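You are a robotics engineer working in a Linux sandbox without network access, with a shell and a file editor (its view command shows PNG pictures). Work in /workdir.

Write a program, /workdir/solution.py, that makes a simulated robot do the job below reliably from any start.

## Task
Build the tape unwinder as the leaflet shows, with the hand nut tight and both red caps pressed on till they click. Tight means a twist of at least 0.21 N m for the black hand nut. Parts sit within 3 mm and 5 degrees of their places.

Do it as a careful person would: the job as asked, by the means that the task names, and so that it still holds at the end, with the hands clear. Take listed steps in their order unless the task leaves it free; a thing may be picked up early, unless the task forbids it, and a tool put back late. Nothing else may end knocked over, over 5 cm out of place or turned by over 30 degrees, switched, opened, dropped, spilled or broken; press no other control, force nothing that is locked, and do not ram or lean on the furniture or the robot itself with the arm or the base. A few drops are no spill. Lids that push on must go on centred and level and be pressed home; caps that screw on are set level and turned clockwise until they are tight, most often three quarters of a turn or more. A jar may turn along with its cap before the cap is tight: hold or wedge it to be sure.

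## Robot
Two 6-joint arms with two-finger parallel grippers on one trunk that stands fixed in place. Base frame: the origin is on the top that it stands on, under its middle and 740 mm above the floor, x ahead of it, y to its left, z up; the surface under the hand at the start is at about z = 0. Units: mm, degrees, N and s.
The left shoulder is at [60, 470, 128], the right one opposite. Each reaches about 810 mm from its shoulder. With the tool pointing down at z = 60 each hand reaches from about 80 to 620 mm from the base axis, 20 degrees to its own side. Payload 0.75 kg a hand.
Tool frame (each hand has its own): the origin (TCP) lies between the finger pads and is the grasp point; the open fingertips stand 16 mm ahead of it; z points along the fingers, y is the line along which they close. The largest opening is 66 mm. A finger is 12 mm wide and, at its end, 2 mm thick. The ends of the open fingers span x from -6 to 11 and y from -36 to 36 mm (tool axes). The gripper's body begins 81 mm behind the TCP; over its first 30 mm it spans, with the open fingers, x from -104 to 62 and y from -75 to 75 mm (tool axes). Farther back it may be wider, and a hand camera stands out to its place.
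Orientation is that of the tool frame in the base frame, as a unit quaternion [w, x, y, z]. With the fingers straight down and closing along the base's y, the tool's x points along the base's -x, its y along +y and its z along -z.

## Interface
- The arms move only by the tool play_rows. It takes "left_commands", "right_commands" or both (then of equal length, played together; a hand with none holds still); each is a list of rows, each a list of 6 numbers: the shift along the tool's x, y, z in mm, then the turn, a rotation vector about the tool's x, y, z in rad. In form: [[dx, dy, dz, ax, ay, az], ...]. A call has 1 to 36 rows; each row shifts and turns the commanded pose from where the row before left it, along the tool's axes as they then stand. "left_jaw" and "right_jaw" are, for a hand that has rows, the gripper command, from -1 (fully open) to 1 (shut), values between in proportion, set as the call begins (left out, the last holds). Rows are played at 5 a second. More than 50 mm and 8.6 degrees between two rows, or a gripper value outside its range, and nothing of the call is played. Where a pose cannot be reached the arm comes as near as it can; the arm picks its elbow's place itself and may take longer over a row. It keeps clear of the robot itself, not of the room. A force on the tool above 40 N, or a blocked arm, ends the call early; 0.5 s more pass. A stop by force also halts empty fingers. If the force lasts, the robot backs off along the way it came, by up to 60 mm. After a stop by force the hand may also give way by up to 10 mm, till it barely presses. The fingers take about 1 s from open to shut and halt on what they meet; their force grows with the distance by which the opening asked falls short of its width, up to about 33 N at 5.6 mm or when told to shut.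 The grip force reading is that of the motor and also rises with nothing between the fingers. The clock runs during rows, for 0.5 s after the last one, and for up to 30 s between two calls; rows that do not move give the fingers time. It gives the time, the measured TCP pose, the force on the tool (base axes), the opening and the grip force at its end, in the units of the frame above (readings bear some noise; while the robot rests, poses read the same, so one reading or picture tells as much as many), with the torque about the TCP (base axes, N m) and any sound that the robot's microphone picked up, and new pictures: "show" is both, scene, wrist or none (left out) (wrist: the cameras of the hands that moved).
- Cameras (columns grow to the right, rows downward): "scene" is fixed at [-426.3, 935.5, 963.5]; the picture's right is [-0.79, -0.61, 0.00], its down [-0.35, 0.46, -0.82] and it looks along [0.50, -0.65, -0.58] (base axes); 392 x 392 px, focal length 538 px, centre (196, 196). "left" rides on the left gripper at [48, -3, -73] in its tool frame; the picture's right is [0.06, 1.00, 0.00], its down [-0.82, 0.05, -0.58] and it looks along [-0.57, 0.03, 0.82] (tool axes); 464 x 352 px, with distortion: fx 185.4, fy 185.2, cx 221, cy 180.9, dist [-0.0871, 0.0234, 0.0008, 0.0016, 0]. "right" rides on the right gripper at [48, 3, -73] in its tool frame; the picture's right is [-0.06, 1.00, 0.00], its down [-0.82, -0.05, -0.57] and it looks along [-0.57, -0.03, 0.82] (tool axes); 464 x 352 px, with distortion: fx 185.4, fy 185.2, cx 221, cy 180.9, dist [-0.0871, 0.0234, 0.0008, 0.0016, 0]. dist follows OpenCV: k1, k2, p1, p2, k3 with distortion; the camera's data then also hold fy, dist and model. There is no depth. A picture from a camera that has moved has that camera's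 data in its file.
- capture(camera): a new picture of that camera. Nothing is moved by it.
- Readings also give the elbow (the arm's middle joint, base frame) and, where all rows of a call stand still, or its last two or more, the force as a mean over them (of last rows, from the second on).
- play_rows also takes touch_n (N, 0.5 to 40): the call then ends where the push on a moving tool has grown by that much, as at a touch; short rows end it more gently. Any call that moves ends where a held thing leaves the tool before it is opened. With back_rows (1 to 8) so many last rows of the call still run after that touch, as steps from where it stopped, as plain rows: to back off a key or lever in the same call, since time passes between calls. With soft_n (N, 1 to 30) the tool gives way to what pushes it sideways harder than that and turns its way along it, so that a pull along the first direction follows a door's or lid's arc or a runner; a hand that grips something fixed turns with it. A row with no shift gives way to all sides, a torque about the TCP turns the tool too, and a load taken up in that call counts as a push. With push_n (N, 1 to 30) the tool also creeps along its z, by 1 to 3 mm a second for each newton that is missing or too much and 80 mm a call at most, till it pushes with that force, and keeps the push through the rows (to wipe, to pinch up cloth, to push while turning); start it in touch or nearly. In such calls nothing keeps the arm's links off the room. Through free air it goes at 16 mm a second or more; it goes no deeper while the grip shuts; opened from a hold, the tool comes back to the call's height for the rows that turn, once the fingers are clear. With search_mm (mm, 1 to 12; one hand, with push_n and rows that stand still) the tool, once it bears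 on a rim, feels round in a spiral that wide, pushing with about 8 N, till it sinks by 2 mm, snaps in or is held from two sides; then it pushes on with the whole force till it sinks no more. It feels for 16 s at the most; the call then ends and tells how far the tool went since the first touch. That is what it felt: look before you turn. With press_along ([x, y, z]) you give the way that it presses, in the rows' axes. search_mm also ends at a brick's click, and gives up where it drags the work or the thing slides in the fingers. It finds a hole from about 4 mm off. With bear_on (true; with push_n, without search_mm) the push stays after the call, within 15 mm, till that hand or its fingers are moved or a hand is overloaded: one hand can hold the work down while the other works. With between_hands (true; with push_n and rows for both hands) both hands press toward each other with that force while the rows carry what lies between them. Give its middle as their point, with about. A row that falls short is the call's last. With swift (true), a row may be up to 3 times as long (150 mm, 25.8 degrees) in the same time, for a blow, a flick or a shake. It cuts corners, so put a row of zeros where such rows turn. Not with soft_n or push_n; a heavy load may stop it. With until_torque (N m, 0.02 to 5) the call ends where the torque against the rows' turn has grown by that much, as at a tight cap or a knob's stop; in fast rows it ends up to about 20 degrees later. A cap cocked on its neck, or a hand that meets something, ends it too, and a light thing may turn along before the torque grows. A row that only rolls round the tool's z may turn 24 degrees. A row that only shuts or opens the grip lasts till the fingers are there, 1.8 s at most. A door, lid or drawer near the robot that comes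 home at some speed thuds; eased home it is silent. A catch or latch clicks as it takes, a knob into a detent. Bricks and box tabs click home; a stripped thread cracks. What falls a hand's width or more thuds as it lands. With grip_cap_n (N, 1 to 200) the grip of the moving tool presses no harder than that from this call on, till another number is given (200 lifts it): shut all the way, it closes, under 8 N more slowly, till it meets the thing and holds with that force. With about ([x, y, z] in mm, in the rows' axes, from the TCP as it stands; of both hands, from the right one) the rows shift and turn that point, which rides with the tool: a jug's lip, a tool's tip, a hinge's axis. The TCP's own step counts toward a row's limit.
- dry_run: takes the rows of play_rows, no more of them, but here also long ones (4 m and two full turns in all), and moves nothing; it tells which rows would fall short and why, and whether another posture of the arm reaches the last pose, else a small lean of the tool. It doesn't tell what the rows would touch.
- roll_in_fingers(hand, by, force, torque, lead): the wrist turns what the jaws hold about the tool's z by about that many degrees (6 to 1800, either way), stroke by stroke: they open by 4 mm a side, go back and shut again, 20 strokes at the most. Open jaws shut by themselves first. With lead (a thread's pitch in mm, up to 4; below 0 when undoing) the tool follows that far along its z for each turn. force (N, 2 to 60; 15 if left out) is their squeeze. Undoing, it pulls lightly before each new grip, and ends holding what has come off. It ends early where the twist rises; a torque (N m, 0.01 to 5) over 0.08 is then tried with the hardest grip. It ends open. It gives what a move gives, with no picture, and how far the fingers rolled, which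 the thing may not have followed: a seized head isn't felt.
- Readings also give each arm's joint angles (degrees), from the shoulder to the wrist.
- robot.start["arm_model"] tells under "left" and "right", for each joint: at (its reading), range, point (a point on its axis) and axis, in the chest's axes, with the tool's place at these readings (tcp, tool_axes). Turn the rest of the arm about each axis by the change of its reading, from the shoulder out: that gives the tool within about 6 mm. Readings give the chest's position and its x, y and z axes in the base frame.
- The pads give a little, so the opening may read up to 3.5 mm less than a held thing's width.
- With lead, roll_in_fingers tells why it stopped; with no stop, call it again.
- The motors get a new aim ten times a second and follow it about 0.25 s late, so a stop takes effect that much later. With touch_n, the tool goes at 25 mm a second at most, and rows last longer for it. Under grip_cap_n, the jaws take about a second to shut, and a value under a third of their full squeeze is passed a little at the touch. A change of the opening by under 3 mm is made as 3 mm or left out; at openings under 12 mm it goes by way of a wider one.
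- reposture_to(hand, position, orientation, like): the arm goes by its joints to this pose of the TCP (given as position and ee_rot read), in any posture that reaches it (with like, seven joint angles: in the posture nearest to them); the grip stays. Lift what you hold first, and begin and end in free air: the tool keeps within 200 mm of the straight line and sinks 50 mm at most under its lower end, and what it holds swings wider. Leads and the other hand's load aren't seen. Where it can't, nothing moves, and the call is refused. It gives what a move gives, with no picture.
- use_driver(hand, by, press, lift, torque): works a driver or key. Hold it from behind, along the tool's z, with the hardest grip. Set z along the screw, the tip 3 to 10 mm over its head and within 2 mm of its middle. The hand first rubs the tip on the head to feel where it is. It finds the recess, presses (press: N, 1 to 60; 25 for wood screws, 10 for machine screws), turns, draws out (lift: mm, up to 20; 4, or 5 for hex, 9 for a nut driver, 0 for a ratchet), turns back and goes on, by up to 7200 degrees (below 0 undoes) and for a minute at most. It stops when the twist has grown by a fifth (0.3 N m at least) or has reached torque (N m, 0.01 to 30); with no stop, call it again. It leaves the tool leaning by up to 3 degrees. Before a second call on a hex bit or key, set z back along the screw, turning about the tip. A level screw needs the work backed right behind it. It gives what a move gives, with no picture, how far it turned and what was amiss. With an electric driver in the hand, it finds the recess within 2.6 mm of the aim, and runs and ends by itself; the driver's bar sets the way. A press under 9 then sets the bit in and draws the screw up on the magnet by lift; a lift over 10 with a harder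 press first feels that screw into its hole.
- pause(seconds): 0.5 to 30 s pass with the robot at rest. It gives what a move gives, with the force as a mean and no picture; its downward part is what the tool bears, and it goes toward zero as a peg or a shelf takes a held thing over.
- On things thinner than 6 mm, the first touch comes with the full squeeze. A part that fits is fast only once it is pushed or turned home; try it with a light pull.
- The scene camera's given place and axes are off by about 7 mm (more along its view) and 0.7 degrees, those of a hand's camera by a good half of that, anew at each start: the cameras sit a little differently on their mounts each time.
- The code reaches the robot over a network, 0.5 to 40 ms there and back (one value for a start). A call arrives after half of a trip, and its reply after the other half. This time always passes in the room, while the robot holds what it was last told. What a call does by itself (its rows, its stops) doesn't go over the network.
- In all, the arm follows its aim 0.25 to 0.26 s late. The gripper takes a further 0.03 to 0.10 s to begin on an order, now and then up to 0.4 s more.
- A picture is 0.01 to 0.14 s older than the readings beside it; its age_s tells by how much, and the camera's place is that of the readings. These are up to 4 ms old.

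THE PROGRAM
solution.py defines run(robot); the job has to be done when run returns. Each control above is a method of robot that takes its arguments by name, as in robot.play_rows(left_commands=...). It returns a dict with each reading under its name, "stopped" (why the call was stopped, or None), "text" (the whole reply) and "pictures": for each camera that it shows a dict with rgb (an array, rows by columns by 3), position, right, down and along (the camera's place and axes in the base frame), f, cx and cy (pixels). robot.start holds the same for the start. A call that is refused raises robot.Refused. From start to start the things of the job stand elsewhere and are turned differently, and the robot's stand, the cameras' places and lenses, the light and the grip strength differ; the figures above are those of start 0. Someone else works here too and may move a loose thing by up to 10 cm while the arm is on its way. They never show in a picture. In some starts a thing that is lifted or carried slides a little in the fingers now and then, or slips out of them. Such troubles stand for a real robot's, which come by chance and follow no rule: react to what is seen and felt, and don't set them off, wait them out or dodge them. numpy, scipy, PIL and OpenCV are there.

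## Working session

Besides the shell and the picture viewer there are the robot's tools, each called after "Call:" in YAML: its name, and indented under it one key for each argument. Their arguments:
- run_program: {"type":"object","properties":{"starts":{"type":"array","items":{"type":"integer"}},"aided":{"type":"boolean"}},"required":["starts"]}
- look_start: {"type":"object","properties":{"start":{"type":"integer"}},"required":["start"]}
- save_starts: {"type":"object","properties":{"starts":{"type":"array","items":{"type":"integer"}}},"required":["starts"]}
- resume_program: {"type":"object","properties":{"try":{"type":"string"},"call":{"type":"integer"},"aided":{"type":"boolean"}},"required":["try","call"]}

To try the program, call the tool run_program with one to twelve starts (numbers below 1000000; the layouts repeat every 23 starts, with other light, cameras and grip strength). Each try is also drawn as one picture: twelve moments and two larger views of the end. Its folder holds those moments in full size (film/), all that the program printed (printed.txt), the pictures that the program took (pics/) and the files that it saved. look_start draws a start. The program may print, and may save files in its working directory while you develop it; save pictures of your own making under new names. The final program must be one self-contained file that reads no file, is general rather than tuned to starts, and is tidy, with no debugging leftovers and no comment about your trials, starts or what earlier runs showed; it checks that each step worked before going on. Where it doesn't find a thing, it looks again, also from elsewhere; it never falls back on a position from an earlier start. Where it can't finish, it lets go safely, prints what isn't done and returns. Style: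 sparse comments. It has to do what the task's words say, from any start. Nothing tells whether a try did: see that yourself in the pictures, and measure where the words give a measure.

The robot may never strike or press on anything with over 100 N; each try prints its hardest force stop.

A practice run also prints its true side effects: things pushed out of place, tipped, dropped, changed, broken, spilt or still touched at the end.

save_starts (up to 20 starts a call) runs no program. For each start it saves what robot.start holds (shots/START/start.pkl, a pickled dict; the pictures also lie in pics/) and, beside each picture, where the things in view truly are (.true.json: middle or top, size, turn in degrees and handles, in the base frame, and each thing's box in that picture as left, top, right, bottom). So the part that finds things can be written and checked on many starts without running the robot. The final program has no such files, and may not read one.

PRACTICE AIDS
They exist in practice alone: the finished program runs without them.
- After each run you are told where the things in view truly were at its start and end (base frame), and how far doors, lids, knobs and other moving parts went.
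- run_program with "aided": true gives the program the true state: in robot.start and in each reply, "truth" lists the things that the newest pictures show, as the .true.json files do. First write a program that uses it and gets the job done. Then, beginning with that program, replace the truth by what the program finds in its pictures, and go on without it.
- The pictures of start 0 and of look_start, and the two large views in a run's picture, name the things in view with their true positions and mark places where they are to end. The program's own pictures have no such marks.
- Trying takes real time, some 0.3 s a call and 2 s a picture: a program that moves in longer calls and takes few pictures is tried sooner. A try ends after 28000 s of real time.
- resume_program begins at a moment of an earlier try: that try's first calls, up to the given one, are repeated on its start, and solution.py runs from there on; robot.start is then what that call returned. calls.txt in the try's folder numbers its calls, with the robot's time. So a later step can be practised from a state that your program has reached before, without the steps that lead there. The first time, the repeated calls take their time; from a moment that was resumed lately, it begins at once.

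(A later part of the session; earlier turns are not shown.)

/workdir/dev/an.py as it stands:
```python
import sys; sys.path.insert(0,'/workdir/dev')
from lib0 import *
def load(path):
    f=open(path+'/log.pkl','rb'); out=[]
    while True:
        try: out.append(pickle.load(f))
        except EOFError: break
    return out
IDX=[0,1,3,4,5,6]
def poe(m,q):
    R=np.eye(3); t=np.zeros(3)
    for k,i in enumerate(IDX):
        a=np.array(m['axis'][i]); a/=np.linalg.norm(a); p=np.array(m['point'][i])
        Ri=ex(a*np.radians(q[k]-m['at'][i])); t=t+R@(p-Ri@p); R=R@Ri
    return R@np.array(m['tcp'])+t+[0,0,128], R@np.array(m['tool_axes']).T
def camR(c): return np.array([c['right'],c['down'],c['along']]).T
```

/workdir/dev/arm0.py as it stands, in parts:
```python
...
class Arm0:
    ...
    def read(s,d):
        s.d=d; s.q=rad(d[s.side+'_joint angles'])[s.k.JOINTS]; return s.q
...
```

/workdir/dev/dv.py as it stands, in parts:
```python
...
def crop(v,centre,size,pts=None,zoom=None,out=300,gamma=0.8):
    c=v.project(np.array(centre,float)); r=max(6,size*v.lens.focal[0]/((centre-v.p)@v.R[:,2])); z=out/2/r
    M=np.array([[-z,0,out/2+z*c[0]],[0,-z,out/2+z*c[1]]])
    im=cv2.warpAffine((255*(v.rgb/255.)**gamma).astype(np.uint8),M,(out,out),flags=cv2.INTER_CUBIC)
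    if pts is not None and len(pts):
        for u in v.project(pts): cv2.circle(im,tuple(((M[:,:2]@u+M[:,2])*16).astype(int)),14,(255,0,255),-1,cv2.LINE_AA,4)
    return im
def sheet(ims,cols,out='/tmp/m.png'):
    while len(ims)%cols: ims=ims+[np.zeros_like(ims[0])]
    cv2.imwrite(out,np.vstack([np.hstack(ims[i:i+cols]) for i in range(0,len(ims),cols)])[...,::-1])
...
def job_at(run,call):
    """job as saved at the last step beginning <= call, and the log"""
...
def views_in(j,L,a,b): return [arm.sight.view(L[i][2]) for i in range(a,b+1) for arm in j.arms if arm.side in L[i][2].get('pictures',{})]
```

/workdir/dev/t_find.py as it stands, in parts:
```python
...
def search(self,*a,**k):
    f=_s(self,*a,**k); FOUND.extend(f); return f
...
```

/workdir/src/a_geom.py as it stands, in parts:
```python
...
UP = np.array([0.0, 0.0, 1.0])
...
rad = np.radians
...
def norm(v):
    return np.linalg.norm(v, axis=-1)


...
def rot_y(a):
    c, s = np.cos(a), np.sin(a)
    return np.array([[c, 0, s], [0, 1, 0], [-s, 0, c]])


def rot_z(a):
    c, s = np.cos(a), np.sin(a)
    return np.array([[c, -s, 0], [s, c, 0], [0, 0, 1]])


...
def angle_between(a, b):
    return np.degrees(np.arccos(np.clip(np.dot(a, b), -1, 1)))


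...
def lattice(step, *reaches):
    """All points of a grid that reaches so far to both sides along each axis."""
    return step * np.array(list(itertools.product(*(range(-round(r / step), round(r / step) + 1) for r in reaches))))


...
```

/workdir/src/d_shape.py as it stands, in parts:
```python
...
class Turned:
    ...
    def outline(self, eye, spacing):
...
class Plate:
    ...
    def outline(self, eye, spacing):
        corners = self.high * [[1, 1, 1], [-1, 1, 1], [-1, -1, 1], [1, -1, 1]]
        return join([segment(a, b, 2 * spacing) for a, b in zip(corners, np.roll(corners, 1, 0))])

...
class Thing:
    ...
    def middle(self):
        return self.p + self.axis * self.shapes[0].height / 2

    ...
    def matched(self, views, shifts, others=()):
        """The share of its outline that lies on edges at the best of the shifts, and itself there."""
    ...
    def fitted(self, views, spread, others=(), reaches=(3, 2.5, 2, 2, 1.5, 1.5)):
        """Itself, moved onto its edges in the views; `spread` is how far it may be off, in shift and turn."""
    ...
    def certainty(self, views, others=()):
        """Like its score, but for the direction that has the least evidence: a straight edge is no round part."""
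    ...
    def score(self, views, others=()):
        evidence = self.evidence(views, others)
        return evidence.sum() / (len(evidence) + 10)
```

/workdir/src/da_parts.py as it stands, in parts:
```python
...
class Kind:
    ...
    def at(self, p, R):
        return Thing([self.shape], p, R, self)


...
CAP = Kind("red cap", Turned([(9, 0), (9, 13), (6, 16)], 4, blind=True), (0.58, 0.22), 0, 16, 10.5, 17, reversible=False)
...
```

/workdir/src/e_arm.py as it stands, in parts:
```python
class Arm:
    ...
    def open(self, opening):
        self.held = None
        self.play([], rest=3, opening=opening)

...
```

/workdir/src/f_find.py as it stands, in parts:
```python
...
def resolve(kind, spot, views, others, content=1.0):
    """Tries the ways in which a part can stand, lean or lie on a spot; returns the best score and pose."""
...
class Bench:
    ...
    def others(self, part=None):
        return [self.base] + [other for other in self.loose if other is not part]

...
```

Call:
run_program:
  starts: [124,127,130,131,136,137,140,142,143,144]
  aided: true

```text
start 124: the program ran to its end; ended at 1327 s after 495 calls; force stops 0; side effects: none; picture: runs/021_start124/film.png
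truly, at the start (base frame, mm): unwinder base middle [290.0, 22.0, 55.0], turned -90.0 degrees; cork brake ring middle [205.0, 369.0, 14.0], turned 107.0 degrees; blue flange middle [254.0, 228.0, 22.0], turned 84.0 degrees; film roll middle [336.0, 489.0, 23.0], turned 9.0 degrees; black flange middle [392.0, -253.0, 21.0], turned 83.0 degrees; spacer collar middle [398.0, 133.0, 6.0], turned -7.0 degrees; guide roller middle [218.0, -207.0, 24.0], turned -87.0 degrees; guide roller middle [324.0, -109.0, 13.0], turned 179.0 degrees; black hand nut middle [451.0, 29.0, 9.0], turned -100.0 degrees; post cap middle [429.0, -384.0, 16.0], turned -57.0 degrees; post cap middle [264.0, -340.0, 16.0], turned -93.0 degrees; roller kit board middle [338.0, -274.0, 4.0], turned -93.0 degrees; leaflet middle [600.0, 30.0, 133.0], turned -90.0 degrees; flange kit board middle [332.0, 352.0, 4.0], turned -78.0 degrees
truly, at the end (base frame, mm): unwinder base middle [290.0, 22.0, 55.0], turned -90.0 degrees; blue flange middle [291.0, 62.0, 41.0], turned 69.0 degrees; film roll middle [291.0, 62.0, 47.0], turned -51.0 degrees; black flange middle [290.0, 62.0, 69.0], turned 114.0 degrees; spacer collar middle [290.0, 62.0, 88.0], turned -23.0 degrees; guide roller middle [258.0, -52.0, 32.0], turned -72.0 degrees; guide roller middle [322.0, -53.0, 32.0], turned -24.0 degrees; black hand nut middle [290.0, 62.0, 103.0], turned -84.0 degrees; post cap middle [258.0, -53.0, 57.0], turned 3.0 degrees; post cap middle [322.0, -53.0, 57.0], turned -50.0 degrees; flange kit board middle [332.0, 352.0, 4.0], turned -78.0 degrees; roller kit board middle [337.0, -274.0, 4.0], turned -93.0 degrees; anti-static t-shirt middle [602.0, 473.0, 44.0], its own corners (two of the hem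, then the upper outer ends) [[508.0, 464.0, 4.0], [613.0, 492.0, 2.0], [521.0, 343.0, 12.0], [532.0, 532.0, 1.0]], the middle of its top edge [712.0, 440.0, 5.0], 12% lying open

start 127: the program ran to its end; ended at 1389 s after 500 calls; force stops 0; side effects: none; picture: runs/021_start127/film.png
truly, at the start (base frame, mm): unwinder base middle [275.0, 92.0, 55.0], turned -95.0 degrees; cork brake ring middle [254.0, 494.0, 14.0], turned -95.0 degrees; blue flange middle [213.0, 316.0, 21.0], turned -155.0 degrees; film roll middle [380.0, 544.0, 21.0], turned 24.0 degrees; black flange middle [463.0, -296.0, 19.0], turned 34.0 degrees; spacer collar middle [392.0, 190.0, 6.0], turned -72.0 degrees; guide roller middle [239.0, -159.0, 24.0], turned 23.0 degrees; guide roller middle [286.0, -78.0, 13.0], turned -178.0 degrees; black hand nut middle [380.0, -46.0, 9.0], turned 110.0 degrees; post cap middle [185.0, -312.0, 9.0], turned -95.0 degrees; post cap middle [253.0, -314.0, 16.0], turned -92.0 degrees; roller kit board middle [326.0, -247.0, 4.0], turned -92.0 degrees; leaflet middle [614.0, 97.0, 133.0], turned -90.0 degrees; flange kit board middle [345.0, 390.0, 4.0], turned -90.0 degrees
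truly, at the end (base frame, mm): unwinder base middle [275.0, 92.0, 55.0], turned -95.0 degrees; blue flange middle [278.0, 132.0, 41.0], turned 144.0 degrees; film roll middle [278.0, 132.0, 47.0], turned -69.0 degrees; black flange middle [278.0, 132.0, 69.0], turned 111.0 degrees; spacer collar middle [278.0, 132.0, 88.0], turned -88.0 degrees; guide roller middle [237.0, 20.0, 32.0], turned 38.0 degrees; guide roller middle [301.0, 16.0, 32.0], turned 89.0 degrees; black hand nut middle [278.0, 132.0, 103.0], turned 95.0 degrees; post cap middle [237.0, 20.0, 57.0], turned 5.0 degrees; post cap middle [301.0, 15.0, 57.0], turned -61.0 degrees; flange kit board middle [345.0, 390.0, 4.0], turned -90.0 degrees; roller kit board middle [326.0, -247.0, 4.0], turned -92.0 degrees; anti-static t-shirt middle [602.0, 522.0, 44.0], its own corners (two of the hem, then the upper outer ends) [[508.0, 514.0, 4.0], [613.0, 542.0, 2.0], [521.0, 393.0, 12.0], [532.0, 582.0, 1.0]], the middle of its top edge [712.0, 490.0, 5.0], 12% lying open

start 130: the program ran to its end; ended at 1392 s after 521 calls; force stops 0; side effects: none; picture: runs/021_start130/film.png
truly, at the start (base frame, mm): unwinder base middle [302.0, 64.0, 55.0], turned -85.0 degrees; cork brake ring middle [173.0, 372.0, 6.0], turned -105.0 degrees; blue flange middle [396.0, 277.0, 22.0], turned -98.0 degrees; film roll middle [373.0, 486.0, 23.0], turned -175.0 degrees; black flange middle [323.0, -387.0, 17.0], turned -170.0 degrees; spacer collar middle [427.0, 137.0, 6.0], turned 49.0 degrees; guide roller middle [279.0, -90.0, 24.0], turned 38.0 degrees; guide roller middle [171.0, -159.0, 13.0], turned 93.0 degrees; black hand nut middle [450.0, -4.0, 9.0], turned -117.0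 degrees; post cap middle [520.0, -142.0, 8.0], turned 114.0 degrees; post cap middle [262.0, -292.0, 16.0], turned -90.0 degrees; roller kit board middle [332.0, -222.0, 4.0], turned -90.0 degrees; leaflet middle [605.0, 115.0, 133.0], turned -87.0 degrees; flange kit board middle [345.0, 390.0, 4.0], turned -90.0 degrees
truly, at the end (base frame, mm): unwinder base middle [302.0, 64.0, 55.0], turned -85.0 degrees; blue flange middle [298.0, 104.0, 41.0], turned -126.0 degrees; film roll middle [298.0, 104.0, 47.0], turned 49.0 degrees; black flange middle [298.0, 104.0, 69.0], turned -48.0 degrees; spacer collar middle [298.0, 104.0, 88.0], turned 67.0 degrees; guide roller middle [341.0, -7.0, 32.0], turned 21.0 degrees; guide roller middle [277.0, -14.0, 32.0], turned -172.0 degrees; black hand nut middle [298.0, 104.0, 103.0], turned -148.0 degrees; post cap middle [341.0, -8.0, 57.0], turned -5.0 degrees; post cap middle [277.0, -13.0, 57.0], turned -76.0 degrees; flange kit board middle [345.0, 390.0, 4.0], turned -90.0 degrees; roller kit board middle [332.0, -222.0, 4.0], turned -90.0 degrees; anti-static t-shirt middle [602.0, 522.0, 44.0], its own corners (two of the hem, then the upper outer ends) [[508.0, 514.0, 4.0], [613.0, 542.0, 2.0], [521.0, 393.0, 12.0], [532.0, 582.0, 1.0]], the middle of its top edge [712.0, 490.0, 5.0], 12% lying open

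start 131: the program ran to its end; ended at 1714 s after 622 calls; force stops 0; side effects: none; picture: runs/021_start131/film.png
truly, at the start (base frame, mm): unwinder base middle [321.0, -93.0, 55.0], turned -84.0 degrees; cork brake ring middle [439.0, 222.0, 14.0], turned -168.0 degrees; blue flange middle [141.0, 227.0, 14.0], turned 11.0 degrees; film roll middle [424.0, 387.0, 22.0], turned 77.0 degrees; black flange middle [376.0, -540.0, 20.0], turned 113.0 degrees; guide roller middle [214.0, 51.0, 16.0], turned -55.0 degrees; guide roller middle [227.0, -305.0, 24.0], turned -54.0 degrees; black hand nut middle [361.0, -297.0, 17.0], turned -45.0 degrees; post cap middle [480.0, -369.0, 8.0], turned 178.0 degrees; post cap middle [251.0, -467.0, 16.0], turned -90.0 degrees; roller kit board middle [321.0, -396.0, 4.0], turned -90.0 degrees; anti-static t-shirt middle [602.0, 372.0, 44.0], its own corners (two of the hem, then the upper outer ends) [[508.0, 364.0, 4.0], [613.0, 392.0, 2.0], [521.0, 243.0, 12.0], [532.0, 432.0, 1.0]], the middle of its top edge [712.0, 340.0, 5.0], 12% lying open; flange kit board middle [346.0, 233.0, 4.0], turned -89.0 degrees
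truly, at the end (base frame, mm): unwinder base middle [321.0, -94.0, 55.0], turned -83.0 degrees; blue flange middle [316.0, -54.0, 41.0], turned 60.0 degrees; film roll middle [316.0, -54.0, 47.0], turned 5.0 degrees; black flange middle [316.0, -54.0, 69.0], turned -108.0 degrees; spacer collar middle [316.0, -54.0, 88.0], turned -81.0 degrees; guide roller middle [297.0, -172.0, 32.0], turned -70.0 degrees; guide roller middle [361.0, -165.0, 32.0], turned -10.0 degrees; black hand nut middle [316.0, -54.0, 103.0], turned -175.0 degrees; post cap middle [361.0, -165.0, 57.0], turned -109.0 degrees; post cap middle [297.0, -172.0, 57.0], turned 49.0 degrees; roller kit board middle [321.0, -397.0, 4.0], turned -90.0 degrees; flange kit board middle [346.0, 233.0, 4.0], turned -89.0 degrees; anti-static t-shirt middle [602.0, 372.0, 44.0], its own corners (two of the hem, then the upper outer ends) [[508.0, 364.0, 4.0], [613.0, 392.0, 2.0], [521.0, 243.0, 12.0], [532.0, 432.0, 1.0]], the middle of its top edge [712.0, 340.0, 5.0], 12% lying open

start 136: the program ran to its end; ended at 1395 s after 509 calls; force stops 0; side effects: none; picture: runs/021_start136/film.png
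truly, at the start (base frame, mm): unwinder base middle [303.0, -86.0, 55.0], turned -87.0 degrees; cork brake ring middle [453.0, -13.0, 6.0], turned 2.0 degrees; blue flange middle [213.0, 349.0, 22.0], turned 7.0 degrees; film roll middle [180.0, 169.0, 20.0], turned -143.0 degrees; black flange middle [434.0, -455.0, 21.0], turned -79.0 degrees; spacer collar middle [355.0, 198.0, 14.0], turned 74.0 degrees; guide roller middle [187.0, -320.0, 13.0], turned -86.0 degrees; guide roller middle [154.0, -135.0, 16.0], turned -100.0 degrees; black hand nut middle [153.0, -243.0, 9.0], turned 103.0 degrees; post cap middle [467.0, -307.0, 16.0], turned 7.0 degrees; post cap middle [281.0, -489.0, 16.0], turned -90.0 degrees; roller kit board middle [351.0, -419.0, 4.0], turned -90.0 degrees; anti-static t-shirt middle [602.0, 373.0, 44.0], its own corners (two of the hem, then the upper outer ends) [[508.0, 364.0, 4.0], [613.0, 392.0, 2.0], [521.0, 243.0, 12.0], [532.0, 432.0, 1.0]], the middle of its top edge [712.0, 340.0, 5.0], 12% lying open; flange kit board middle [333.0, 271.0, 4.0], turned -86.0 degrees
truly, at the end (base frame, mm): unwinder base middle [303.0, -86.0, 55.0], turned -87.0 degrees; blue flange middle [301.0, -46.0, 41.0], turned 113.0 degrees; film roll middle [301.0, -46.0, 47.0], turned -109.0 degrees; black flange middle [300.0, -46.0, 69.0], turned 175.0 degrees; spacer collar middle [300.0, -45.0, 88.0], turned 44.0 degrees; guide roller middle [274.0, -163.0, 32.0], turned 37.0 degrees; guide roller middle [339.0, -159.0, 32.0], turned -113.0 degrees; black hand nut middle [301.0, -46.0, 103.0], turned 90.0 degrees; post cap middle [338.0, -159.0, 57.0], turned -53.0 degrees; post cap middle [274.0, -162.0, 57.0], turned -29.0 degrees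; roller kit board middle [351.0, -419.0, 4.0], turned -90.0 degrees; flange kit board middle [333.0, 271.0, 4.0], turned -86.0 degrees; anti-static t-shirt middle [602.0, 373.0, 44.0], its own corners (two of the hem, then the upper outer ends) [[508.0, 364.0, 4.0], [613.0, 392.0, 2.0], [521.0, 243.0, 12.0], [532.0, 432.0, 1.0]], the middle of its top edge [712.0, 340.0, 5.0], 12% lying open

start 137: the program ran to its end; ended at 1462 s after 545 calls; force stops 0; side effects: none; picture: runs/021_start137/film.png
truly, at the start (base frame, mm): unwinder base middle [317.0, -6.0, 55.0], turned -87.0 degrees; cork brake ring middle [50.0, 233.0, 6.0], turned -172.0 degrees; blue flange middle [330.0, 230.0, 22.0], turned 104.0 degrees; film roll middle [397.0, 506.0, 20.0], turned -176.0 degrees; black flange middle [321.0, -457.0, 14.0], turned 106.0 degrees; spacer collar middle [430.0, -81.0, 6.0], turned 122.0 degrees; guide roller middle [304.0, -161.0, 24.0], turned -148.0 degrees; guide roller middle [380.0, -162.0, 24.0], turned -149.0 degrees; black hand nut middle [191.0, -192.0, 13.0], turned -74.0 degrees; post cap middle [571.0, -318.0, 8.0], turned 94.0 degrees; post cap middle [257.0, -348.0, 16.0], turned -91.0 degrees; roller kit board middle [328.0, -279.0, 4.0], turned -91.0 degrees; flange kit board middle [345.0, 340.0, 4.0], turned -90.0 degrees; anti-static t-shirt middle [602.0, 473.0, 44.0], its own corners (two of the hem, then the upper outer ends) [[508.0, 464.0, 4.0], [613.0, 492.0, 2.0], [521.0, 343.0, 12.0], [532.0, 532.0, 1.0]], the middle of its top edge [712.0, 440.0, 5.0], 12% lying open
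truly, at the end (base frame, mm): unwinder base middle [317.0, -6.0, 55.0], turned -87.0 degrees; blue flange middle [316.0, 34.0, 41.0], turned 74.0 degrees; film roll middle [316.0, 34.0, 47.0], turned -158.0 degrees; black flange middle [316.0, 35.0, 69.0], turned 179.0 degrees; spacer collar middle [315.0, 34.0, 88.0], turned 137.0 degrees; guide roller middle [289.0, -82.0, 32.0], turned -149.0 degrees; guide roller middle [353.0, -79.0, 32.0], turned -134.0 degrees; black hand nut middle [315.0, 34.0, 103.0], turned 164.0 degrees; post cap middle [289.0, -82.0, 57.0], turned 118.0 degrees; post cap middle [353.0, -79.0, 57.0], turned -46.0 degrees; flange kit board middle [345.0, 340.0, 4.0], turned -90.0 degrees; roller kit board middle [328.0, -279.0, 4.0], turned -90.0 degrees; anti-static t-shirt middle [602.0, 473.0, 44.0], its own corners (two of the hem, then the upper outer ends) [[508.0, 464.0, 4.0], [613.0, 492.0, 2.0], [521.0, 343.0, 12.0], [532.0, 532.0, 1.0]], the middle of its top edge [712.0, 440.0, 5.0], 12% lying open

start 140: the program ran to its end; ended at 1372 s after 502 calls; force stops 0; side effects: none; picture: runs/021_start140/film.png
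truly, at the start (base frame, mm): unwinder base middle [256.0, 3.0, 55.0], turned -87.0 degrees; cork brake ring middle [228.0, 384.0, 14.0], turned 7.0 degrees; blue flange middle [248.0, 229.0, 22.0], turned -12.0 degrees; film roll middle [360.0, 457.0, 22.0], turned -162.0 degrees; black flange middle [487.0, -394.0, 20.0], turned -40.0 degrees; spacer collar middle [366.0, 100.0, 6.0], turned 81.0 degrees; guide roller middle [375.0, -143.0, 24.0], turned -3.0 degrees; guide roller middle [447.0, -24.0, 16.0], turned -81.0 degrees; black hand nut middle [320.0, -186.0, 17.0], turned -165.0 degrees; post cap middle [270.0, -458.0, 8.0], turned -138.0 degrees; post cap middle [282.0, -345.0, 16.0], turned -89.0 degrees; roller kit board middle [351.0, -275.0, 4.0], turned -89.0 degrees; anti-static t-shirt middle [602.0, 472.0, 44.0], its own corners (two of the hem, then the upper outer ends) [[508.0, 464.0, 4.0], [613.0, 492.0, 2.0], [521.0, 343.0, 12.0], [532.0, 532.0, 1.0]], the middle of its top edge [712.0, 440.0, 5.0], 12% lying open; flange kit board middle [323.0, 311.0, 4.0], turned -99.0 degrees
truly, at the end (base frame, mm): unwinder base middle [256.0, 3.0, 55.0], turned -86.0 degrees; blue flange middle [253.0, 43.0, 41.0], turned -28.0 degrees; film roll middle [254.0, 43.0, 47.0], turned 42.0 degrees; black flange middle [254.0, 43.0, 69.0], turned 66.0 degrees; spacer collar middle [253.0, 43.0, 88.0], turned 66.0 degrees; guide roller middle [292.0, -70.0, 32.0], turned 12.0 degrees; guide roller middle [229.0, -74.0, 32.0], turned -67.0 degrees; black hand nut middle [254.0, 43.0, 103.0], turned 19.0 degrees; post cap middle [229.0, -74.0, 57.0], turned -78.0 degrees; post cap middle [292.0, -70.0, 57.0], turned -60.0 degrees; flange kit board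 middle [323.0, 312.0, 4.0], turned -99.0 degrees; roller kit board middle [351.0, -275.0, 4.0], turned -89.0 degrees; anti-static t-shirt middle [602.0, 472.0, 44.0], its own corners (two of the hem, then the upper outer ends) [[508.0, 464.0, 4.0], [613.0, 492.0, 2.0], [521.0, 343.0, 12.0], [532.0, 532.0, 1.0]], the middle of its top edge [712.0, 440.0, 5.0], 12% lying open

start 142: the program ran to its end; ended at 1435 s after 508 calls; force stops 0; side effects: none; picture: runs/021_start142/film.png
truly, at the start (base frame, mm): unwinder base middle [285.0, -77.0, 55.0], turned -101.0 degrees; cork brake ring middle [171.0, 364.0, 6.0], turned 23.0 degrees; blue flange middle [378.0, 141.0, 22.0], turned 174.0 degrees; film roll middle [376.0, 412.0, 20.0], turned -167.0 degrees; black flange middle [444.0, -504.0, 21.0], turned -93.0 degrees; spacer collar middle [207.0, 141.0, 11.0], turned -2.0 degrees; guide roller middle [449.0, 24.0, 16.0], turned 9.0 degrees; guide roller middle [409.0, -225.0, 16.0], turned 145.0 degrees; black hand nut middle [456.0, -58.0, 9.0], turned -17.0 degrees; post cap middle [466.0, -166.0, 8.0], turned -122.0 degrees; post cap middle [268.0, -475.0, 16.0], turned -94.0 degrees; roller kit board middle [342.0, -410.0, 4.0], turned -94.0 degrees; anti-static t-shirt middle [602.0, 373.0, 44.0], its own corners (two of the hem, then the upper outer ends) [[508.0, 364.0, 4.0], [613.0, 392.0, 2.0], [521.0, 243.0, 12.0], [532.0, 432.0, 1.0]], the middle of its top edge [712.0, 340.0, 5.0], 12% lying open; flange kit board middle [336.0, 242.0, 4.0], turned -86.0 degrees
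truly, at the end (base frame, mm): unwinder base middle [285.0, -77.0, 55.0], turned -101.0 degrees; blue flange middle [292.0, -38.0, 41.0], turned 160.0 degrees; film roll middle [292.0, -38.0, 47.0], turned -120.0 degrees; black flange middle [292.0, -37.0, 69.0], turned -18.0 degrees; spacer collar middle [292.0, -37.0, 88.0], turned 14.0 degrees; guide roller middle [239.0, -144.0, 32.0], turned 158.0 degrees; guide roller middle [302.0, -156.0, 32.0], turned 159.0 degrees; black hand nut middle [292.0, -37.0, 103.0], turned -61.0 degrees; post cap middle [302.0, -156.0, 57.0], turned 103.0 degrees; post cap middle [239.0, -144.0, 57.0], turned -43.0 degrees; roller kit board middle [342.0, -410.0, 4.0], turned -94.0 degrees; flange kit board middle [336.0, 242.0, 4.0], turned -86.0 degrees; anti-static t-shirt middle [602.0, 373.0, 44.0], its own corners (two of the hem, then the upper outer ends) [[508.0, 364.0, 4.0], [613.0, 392.0, 2.0], [521.0, 243.0, 12.0], [532.0, 432.0, 1.0]], the middle of its top edge [712.0, 340.0, 5.0], 12% lying open

start 143: the program ran to its end; ended at 1474 s after 540 calls; force stops 0; side effects: none; picture: runs/021_start143/film.png
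truly, at the start (base frame, mm): unwinder base middle [309.0, -66.0, 55.0], turned -91.0 degrees; cork brake ring middle [183.0, 299.0, 14.0], turned -112.0 degrees; blue flange middle [165.0, 162.0, 20.0], turned -13.0 degrees; film roll middle [349.0, 402.0, 23.0], turned 125.0 degrees; black flange middle [357.0, -435.0, 21.0], turned -102.0 degrees; spacer collar middle [276.0, 226.0, 14.0], turned -88.0 degrees; guide roller middle [132.0, -145.0, 16.0], turned -37.0 degrees; guide roller middle [454.0, -122.0, 16.0], turned 10.0 degrees; black hand nut middle [338.0, -275.0, 17.0], turned 19.0 degrees; post cap middle [185.0, -355.0, 8.0], turned 60.0 degrees; post cap middle [262.0, -449.0, 16.0], turned -88.0 degrees; roller kit board middle [329.0, -376.0, 4.0], turned -88.0 degrees; flange kit board middle [307.0, 271.0, 4.0], turned -90.0 degrees; anti-static t-shirt middle [602.0, 372.0, 44.0], its own corners (two of the hem, then the upper outer ends) [[508.0, 364.0, 4.0], [613.0, 392.0, 2.0], [521.0, 243.0, 12.0], [532.0, 432.0, 1.0]], the middle of its top edge [712.0, 340.0, 5.0], 12% lying open
truly, at the end (base frame, mm): unwinder base middle [309.0, -66.0, 55.0], turned -91.0 degrees; blue flange middle [310.0, -26.0, 41.0], turned 103.0 degrees; film roll middle [310.0, -26.0, 47.0], turned 108.0 degrees; black flange middle [309.0, -27.0, 69.0], turned -156.0 degrees; spacer collar middle [310.0, -26.0, 88.0], turned -103.0 degrees; guide roller middle [276.0, -140.0, 32.0], turned 130.0 degrees; guide roller middle [340.0, -142.0, 32.0], turned -35.0 degrees; black hand nut middle [310.0, -26.0, 103.0], turned 1.0 degrees; post cap middle [340.0, -141.0, 57.0], turned 71.0 degrees; post cap middle [276.0, -141.0, 57.0], turned -44.0 degrees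; roller kit board middle [329.0, -376.0, 4.0], turned -88.0 degrees; flange kit board middle [307.0, 271.0, 4.0], turned -90.0 degrees; anti-static t-shirt middle [602.0, 372.0, 44.0], its own corners (two of the hem, then the upper outer ends) [[508.0, 364.0, 4.0], [613.0, 392.0, 2.0], [521.0, 243.0, 12.0], [532.0, 432.0, 1.0]], the middle of its top edge [712.0, 340.0, 5.0], 12% lying open

start 144: the program ran to its end; ended at 1730 s after 649 calls; force stops 0; side effects: none; picture: runs/021_start144/film.png
truly, at the start (base frame, mm): unwinder base middle [290.0, 30.0, 55.0], turned -90.0 degrees; cork brake ring middle [259.0, 245.0, 14.0], turned -151.0 degrees; blue flange middle [393.0, 249.0, 22.0], turned 163.0 degrees; film roll middle [406.0, 417.0, 23.0], turned -92.0 degrees; black flange middle [381.0, -388.0, 21.0], turned 143.0 degrees; spacer collar middle [46.0, 284.0, 6.0], turned -86.0 degrees; guide roller middle [115.0, -81.0, 16.0], turned -78.0 degrees; guide roller middle [184.0, -36.0, 16.0], turned -165.0 degrees; black hand nut middle [429.0, -92.0, 9.0], turned -42.0 degrees; post cap middle [198.0, -421.0, 9.0], turned -84.0 degrees; post cap middle [275.0, -350.0, 16.0], turned -90.0 degrees; roller kit board middle [345.0, -280.0, 4.0], turned -90.0 degrees; leaflet middle [597.0, 39.0, 133.0], turned -92.0 degrees; flange kit board middle [341.0, 350.0, 4.0], turned -92.0 degrees
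truly, at the end (base frame, mm): unwinder base middle [290.0, 30.0, 55.0], turned -90.0 degrees; blue flange middle [290.0, 70.0, 41.0], turned 132.0 degrees; film roll middle [290.0, 70.0, 47.0], turned -152.0 degrees; black flange middle [290.0, 70.0, 69.0], turned -157.0 degrees; spacer collar middle [290.0, 70.0, 88.0], turned -131.0 degrees; guide roller middle [258.0, -46.0, 32.0], turned -78.0 degrees; guide roller middle [322.0, -45.0, 32.0], turned -165.0 degrees; black hand nut middle [290.0, 70.0, 103.0], turned -24.0 degrees; post cap middle [258.0, -45.0, 57.0], turned 83.0 degrees; post cap middle [322.0, -45.0, 57.0], turned -59.0 degrees; flange kit board middle [341.0, 350.0, 4.0], turned -92.0 degrees; roller kit board middle [345.0, -280.0, 4.0], turned -90.0 degrees; anti-static t-shirt middle [602.0, 472.0, 44.0], its own corners (two of the hem, then the upper outer ends) [[508.0, 464.0, 4.0], [613.0, 492.0, 2.0], [521.0, 343.0, 12.0], [532.0, 532.0, 1.0]], the middle of its top edge [712.0, 440.0, 5.0], 12% lying open
```

View /workdir/runs/021_start131/film.png

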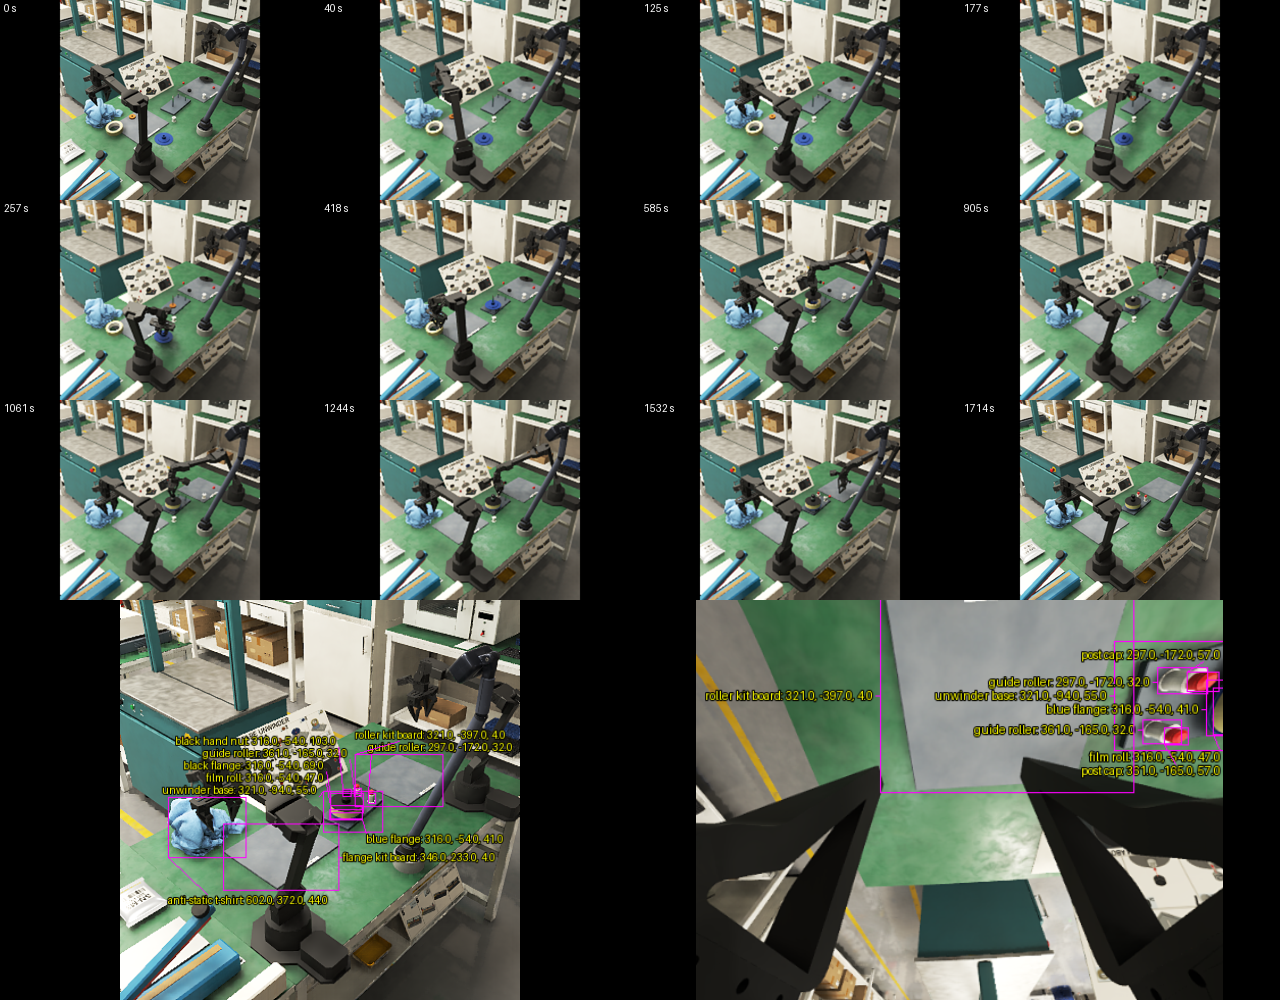

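```bash
cd /workdir; grep -n "" runs/021_start144/log.txt | sed -n '/ 43[0-9] ===== red/,$p' | cut -d: -f2- | cut -c1-230 | head -60; sed -n 1,4p runs/021_start144/log.txt | cut -c1-420
```

```text
   0  ===== cork ring t=0 real=0 cpu=1
  38    search flange*0.90 roll*0.75 flange*0.64
  38    search ring*0.97 collar*0.57 nut*0.72 roller*0.68 roller*0.61 cap*0.42 cap*0.60
  38   survey: base [288.03  28.77  -0.  ] -90.1 boards 2; blue flange [391 248  22] 0; film roll [404 416  24] 0; black flange [ 377 -390   22] 0; cork ring [258 244  14] 0; hand nut [427 -93  10] 0; guide roller [182 -37  16] 0; guide roller [113 -82  16] 0; red cap [ 272 -352   17] 0; spacer collar [ 44 284   5] 0; red cap [ 195 -422   10] 88
```

```bash
cd /workdir; awk '$1>=430' runs/021_start144/log.txt | cut -c1-250 | head -60
```

```text
 431    base True [ 0.06 -0.05] -0.02 score 0.51 n 1165
 431   inspect (array([-0.56,  0.02,  1.2 ]), 'tilt 2.3 score 0.52') [([198.0, -421.0, 9.0], 90), ([322.0, -45.0, 57.0], 0)]
 431  ===== red cap t=1139 real=1807 cpu=126
 434    search *0.48 0.35 [ 194.61 -422.61    9.86] tilt 94.2 [([198.0, -421.0, 9.0], 90), ([322.0, -45.0, 57.0], 0)]
 434   pick right cost 11.7 hold pitch 135 tool tilt 41 hold [-5.42  0.    3.58] goal [ 429.77 -369.54   17.  ]
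 436    settle 1 miss [ 0.19 -0.63  0.4 ] 0.3
 440    lower gap -1.0: 13(0.5,-0.5)f4 5(1.1,-0.5)f4 -1(0.7,0.3)f6
 442    hold [-3.34  0.74  1.48] [ 0.83 -0.05  0.56] moved [ 0.51  0.7  -2.38] 10.8 score 0.26>0.49 [([193.0, -422.0, 35.0], 89), ([322.0, -45.0, 57.0], 0)]
 442   width 17.0
 444    hold [-3.29  0.93  1.38] [ 0.83 -0.05  0.56] moved [ 0.05  0.19 -0.1 ] 0.1 score 0.54>0.53 [([430.0, -362.0, 65.0], 97), ([322.0, -45.0, 57.0], 0)]
 446    settle 2 miss [-0.91 -0.12  0.17] 0.3
 448    lower gap 7.2: 8(-1.1,0.1)f6 7(-0.5,-0.0)f20
 452   set_down -> None
 455    search *0.29 0.29 [ 426.83 -362.83   19.4 ] tilt 0.0 [([430.0, -360.0, 17.0], 90), ([322.0, -45.0, 57.0], 0)]
 455   pick right cost 0.0 hold pitch 0 tool tilt 0 hold [ 2.   0.  21.5] goal [255.69 -45.73  50.02]
 457    settle 1 miss [ 0.18  0.27 -0.21] 0.5
 461    lower gap -1.0: 12(-0.8,0.4)f4 5(-0.6,0.7)f4 -1(-0.0,1.2)f4
 463    hold [ 5.96  0.14 20.33] [ 0.22  0.   -0.97] moved [3.64 0.21 0.53] 12.8 score 0.04>0.25 [([422.0, -363.0, 36.0], 90), ([322.0, -45.0, 57.0], 0)]
 463   width 15.2
 465     hold [ 9.92 -0.57 26.73] [ 0.21 -0.01 -0.98] moved [ 3.96 -0.71  6.39] 1.1 score 0.26>0.49 [([258.0, -45.0, 90.0], 91), ([322.0, -45.0, 57.0], 0)]
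 465     base True [-0.17  0.11] 0.23 score 0.54 n 339
 467     settle 2 miss [-0.16 -0.2   1.11] 0.2
 468     hold [15.51 -0.77 22.81] [ 0.18 -0.01 -0.98] moved [ 5.59 -0.2  -3.91] 1.5 score 0.11>0.25 [([260.0, -39.0, 75.0], 90), ([322.0, -45.0, 57.0], 0)]
 468     base True [ 0.03 -0.15] 0.01 score 0.52 n 337
 473     settle 5 miss [0.2  0.08 0.59] 0.3
 474     hold [22.13 -1.41 18.13] [ 0.07  0.   -1.  ] moved [ 6.61 -0.64 -4.68] 6.4 score 0.09>0.30 [([262.0, -35.0, 69.0], 90), ([322.0, -45.0, 57.0], 0)]
 474     base True [ 0.14 -0.08] -0.08 score 0.51 n 336
 479     settle 5 miss [ 0.36 -0.    1.45] 0.3
 480     hold [28.06 -2.3  13.53] [ 0.06  0.03 -1.  ] moved [ 5.94 -0.89 -4.6 ] 1.8 score 0.08>0.40 [([264.0, -30.0, 66.0], 90), ([322.0, -45.0, 57.0], 0)]
 480     base True [ 0.13 -0.02] 0.07 score 0.50 n 427
 492     settle 12 miss [-0.46  2.01  2.54] 0.3
 494    lower gap 0.2: 6(-0.9,0.9)f4 0(-0.6,1.0)f4
 500    base True [ 0.15 -0.02] -0.14 score 0.48 n 922
 500   inspect None [([248.0, -17.0, 24.0], 180), ([322.0, -45.0, 57.0], 0)]
 500    TROUBLE in locate the red cap was not found
 526    search 
 526    search *0.50 [245.82 -18.03  24.34] tilt 177.7 [([248.0, -17.0, 24.0], 180), ([322.0, -45.0, 57.0], 0)]
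 526   survey: base [287.86  28.75   0.  ] -90.1 boards 2; red cap [246 -18  24] 178
 528    base True [0.14 0.11] -0.07 score 0.47 n 921
 528   inspect None [([248.0, -17.0, 24.0], 180), ([322.0, -45.0, 57.0], 0)]
 531    search *0.71 [245.85 -18.01  24.59] tilt 178.8 [([248.0, -17.0, 24.0], 180), ([322.0, -45.0, 57.0], 0)]
 531   pick right cost 2.6 hold pitch 180 tool tilt 1 hold [2. 0. 3.] goal [ 340. -214.   24.]
 534    settle 2 miss [ 0.48 -0.3  -1.02] 0.0
 538    lower gap -0.7: 12(0.3,-0.2)f4 4(0.4,-0.1)f3 -1(0.1,-0.8)f4
 540    hold [3.05 0.07 1.78] [-0.03 -0.01  1.  ] moved [0.22 0.05 0.28] 1.5 score 0.44>0.56 [([247.0, -21.0, 37.0], 178), ([322.0, -45.0, 57.0], 0)]
 540   width 17.0
 542    hold [2.63 0.21 2.6 ] [-0.04 -0.01  1.  ] moved [-0.42  0.14  0.82] 0.6 score 0.49>0.54 [([346.0, -208.0, 75.0], 179), ([322.0, -45.0, 57.0], 0)]
 544    settle 2 miss [ 0.82  1.04 -0.21] 0.4
 547    lower gap 1.7: 5(-0.1,0.5)f4 2(0.5,1.2)f13 2(0.7,1.5)f16
 551   set_down -> None
 553    base True [-0.01  0.11] -0.02 score 0.49 n 926
 553   inspect None [([343.0, -212.0, 16.0], 180), ([322.0, -45.0, 57.0], 0)]
 556    search -0.09 *0.26 0.16 [ 403.89 -173.11   17.02] tilt 29.3 [([419.0, -167.0, 17.0], 90), ([322.0, -45.0, 57.0], 0)]
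 559    search *0.47 0.46 [ 415.29 -168.67   18.86] tilt 90.8 [([419.0, -167.0, 17.0], 90), ([322.0, -45.0, 57.0], 0)]
 559   pick right cost 8.6 hold pitch 90 tool tilt 1 hold [ 2. -8. 11.] goal [ 422.09 -371.77   17.  ]
 562    settle 2 miss [ 0.32 -0.01  0.7 ] 0.2
 566    lower gap -0.3: 13(0.6,0.6)f4 5(-0.4,0.1)f4 -0(0.2,0.6)f4
 568    hold [ 2.3  -7.57 11.02] [-0.  1.  0.] moved [-0.14  0.43  0.54] 0.2 score 0.42>0.47 [([414.0, -171.0, 30.0], 89), ([322.0, -45.0, 57.0], 0)]
 568   width 15.2
 570    hold [ 1.74 -7.53 11.74] [-0.    1.    0.01] moved [-0.56  0.04  0.71] 0.1 score 0.42>0.49 [([430.0, -358.0, 74.0], 89), ([322.0, -45.0, 57.0], 0)]
```

```bash
cd /workdir; cat > /tmp/n3.py <<'E'
import sys; sys.argv=['','0']
exec(open('/workdir/dev/dv.py').read())
ims=[]
for run,call,c in (('021_start144',455,[427,-362,8.]),('021_start144',434,[195,-422,0.]),('021_start144',559,[415,-169,8.])):
    j,L=job_at(run,call); b=j.bench; b.loose=[]
    V=views_in(j,L,call-2,call)
    s,p=resolve(CAP,np.array(c),V,b.others())
    print(s,p.middle,p.axis,p.certainty(V))
    res=[]
    for yaw in rad(np.arange(0,360,15)):
        R=rot_z(yaw)@rot_y(np.pi/2); st=CAP.at(np.array(c)+9*UP-R[:,2]*8,R)
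        v,m=st.matched(V,lattice(1.5,10,10,6)); f=m.fitted(V,[2,2,2,.2,.2,.2]); res.append((round(f.score(V),2),round(v,2),round(np.degrees(yaw)),f))
    res.sort(key=lambda e:-e[0]); print([(a,b,c,round(angle_between(f.axis,UP)),f.middle.round(1)) for a,b,c,f in res[:5]])
    f=res[0][3]
    ims+=[crop(v,p.middle,20,out=200) for v in V]+[crop(v,p.middle,20,f.outline(v)[0],out=200) for v in V]
sheet(ims,6)
E
python3 /tmp/n3.py
python3 - <<'E'
import re,glob,collections,numpy as np
D=collections.defaultdict(list)
for f in sorted(glob.glob('/workdir/runs/01[89]_*/log.txt')+glob.glob('/workdir/runs/02*/log.txt')):
    for l in open(f):
        m=re.search(r'===== (.*) t=',l)
        if m: k=m[1]
        m=re.search(r'(\d+) +hold \[(.*?)\] .*moved \[(.*?)\] ([\d.]+) score ([\d.]+)>([\d.]+)',l)
        if m: D[k].append((float(m[6]),float(m[5]),f.split('/')[-2][4:]+':'+m[1],round(float(np.linalg.norm(np.array(m[3].split(),float))),1)))
for k,v in D.items():
    v.sort(); print(k,len(v),'median',v[len(v)//2][0],v[:9])
E
```

```text
0.31610524929477263 [ 427.03 -363.16   19.07] [-0.  0.  1.] 0.2833066423917945
[(np.float64(0.35), np.float64(0.2), 135, 92, array([ 425.5, -362.2,   19.9])), (np.float64(0.3), np.float64(0.17), 150, 91, array([ 426.4, -362.1,   18.8])), (np.float64(0.3), np.float64(0.18), 315, 93, array([ 428.1, -363.1,   19.1])), (np.float64(0.29), np.float64(0.19), 45, 87, array([ 426.9, -362.4,   19.2])), (np.float64(0.29), np.float64(0.16), 120, 90, array([ 426.7, -361.9,   18.9]))]
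0.4727161734649227 [ 194.6  -422.52    9.93] [-1.   -0.05 -0.07] 0.42610796496230496
[(np.float64(0.47), np.float64(0.22), 180, 94, array([ 194.5, -422.5,   10.3])), (np.float64(0.44), np.float64(0.21), 195, 94, array([ 194.5, -422.7,   10.3])), (np.float64(0.37), np.float64(0.21), 0, 93, array([ 196.4, -422.4,   10.4])), (np.float64(0.34), np.float64(0.2), 15, 93, array([ 196.4, -422.5,   10.5])), (np.float64(0.32), np.float64(0.19), 90, 84, array([ 193.9, -422. ,   13.8]))]
0.4261855083389565 [ 415.51 -168.7    19.16] [-0.75 -0.67 -0.03] 0.44402939139717396
[(np.float64(0.42), np.float64(0.24), 225, 91, array([ 415.3, -168.7,   18.9])), (np.float64(0.38), np.float64(0.19), 210, 92, array([ 415.7, -168.7,   19.2])), (np.float64(0.35), np.float64(0.22), 45, 91, array([ 417.6, -167.4,   18.9])), (np.float64(0.34), np.float64(0.16), 240, 91, array([ 415.3, -169. ,   19.7])), (np.float64(0.3), np.float64(0.15), 60, 90, array([ 417. , -166.6,   19.1]))]
cork ring 151 median 0.65 [(0.54, 0.53, 'start110:48', 0.4), (0.54, 0.54, 'start102:48', 0.3), (0.55, 0.46, 'start78:47', 0.6), (0.56, 0.45, 'start120:51', 0.4), (0.57, 0.52, 'start112:62', 0.3), (0.57, 0.56, 'start108:48', 0.2), (0.57, 0.58, 'start120:65', 0.1), (0.58, 0.31, 'start79:47', 0.7), (0.58, 0.49, 'start120:73', 0.8)]
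blue flange 135 median 0.53 [(0.42, 0.38, 'start127:86', 0.3), (0.46, 0.36, 'start108:87', 0.5), (0.46, 0.4, 'start131:125', 0.6), (0.46, 0.44, 'start105:95', 0.3), (0.46, 0.45, 'start113:101', 0.1), (0.47, 0.29, 'start143:70', 1.2), (0.47, 0.39, 'start136:94', 0.4), (0.47, 0.45, 'start100:112', 0.2), (0.48, 0.42, 'start131:104', 0.8)]
film roll 145 median 0.68 [(0.57, 0.57, 'start118:122', 0.0), (0.57, 0.57, 'start118:126', 0.1), (0.58, 0.56, 'start49:120', 0.3), (0.59, 0.19, 'start103:128', 1.8), (0.59, 0.57, 'start117:147', 0.0), (0.59, 0.59, 'start117:152', 0.1), (0.6, 0.25, 'start118:120', 1.5), (0.6, 0.57, 'start119:154', 0.2), (0.6, 0.59, 'start105:165', 0.1)]
black flange 152 median 0.55 [(0.39, 0.34, 'start143:179', 0.3), (0.42, 0.41, 'start108:175', 0.2), (0.44, 0.18, 'start84:163', 2.3), (0.44, 0.43, 'start108:179', 0.2), (0.44, 0.43, 'start120:201', 0.1), (0.44, 0.45, 'start120:213', 0.0), (0.45, 0.17, 'start101:187', 1.3), (0.45, 0.35, 'start130:178', 0.4), (0.45, 0.45, 'start113:199', 0.1)]
spacer collar 135 median 0.55 [(0.36, 0.23, 'start127:214', 0.3), (0.37, 0.36, 'start101:208', 0.2), (0.41, 0.4, 'start104:184', 0.0), (0.44, 0.34, 'start140:197', 0.6), (0.45, 0.41, 'start100:233', 0.8), (0.45, 0.41, 'start81:199', 0.7), (0.45, 0.46, 'start117:215', 0.3), (0.46, 0.41, 'start116:215', 0.5), (0.46, 0.42, 'start107:183', 0.9)]
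hand nut 173 median 0.51 [(0.26, 0.23, 'start106:326', 0.3), (0.27, 0.25, 'start83:311', 0.2), (0.33, 0.23, 'start83:320', 2.4), (0.33, 0.25, 'start106:316', 3.8), (0.34, 0.22, 'start106:407', 3.6), (0.34, 0.23, 'start83:324', 6.9), (0.35, 0.25, 'start49:278', 0.9), (0.36, 0.27, 'start106:319', 2.3), (0.36, 0.31, 'start83:282', 0.7)]
guide roller 301 median 0.56 [(0.34, 0.21, 'start122:528', 0.4), (0.37, 0.19, 'start122:526', 4.4), (0.38, 0.36, 'start122:512', 0.5), (0.39, 0.2, 'start122:510', 2.5), (0.39, 0.37, 'start122:544', 0.3), (0.4, 0.34, 'start124:370', 0.5), (0.41, 0.39, 'start114:471', 0.2), (0.42, 0.32, 'start122:532', 5.2), (0.42, 0.35, 'start122:548', 0.4)]
red cap 276 median 0.54 [(0.25, 0.04, 'start144:463', 3.7), (0.25, 0.11, 'start144:468', 6.8), (0.3, 0.09, 'start144:474', 8.1), (0.37, 0.38, 'start106:651', 0.1), (0.4, 0.08, 'start144:480', 7.6), (0.4, 0.39, 'start106:649', 0.4), (0.4, 0.4, 'start84:405', 0.3), (0.41, 0.27, 'start107:473', 0.2), (0.41, 0.39, 'start83:519', 0.3)]
```

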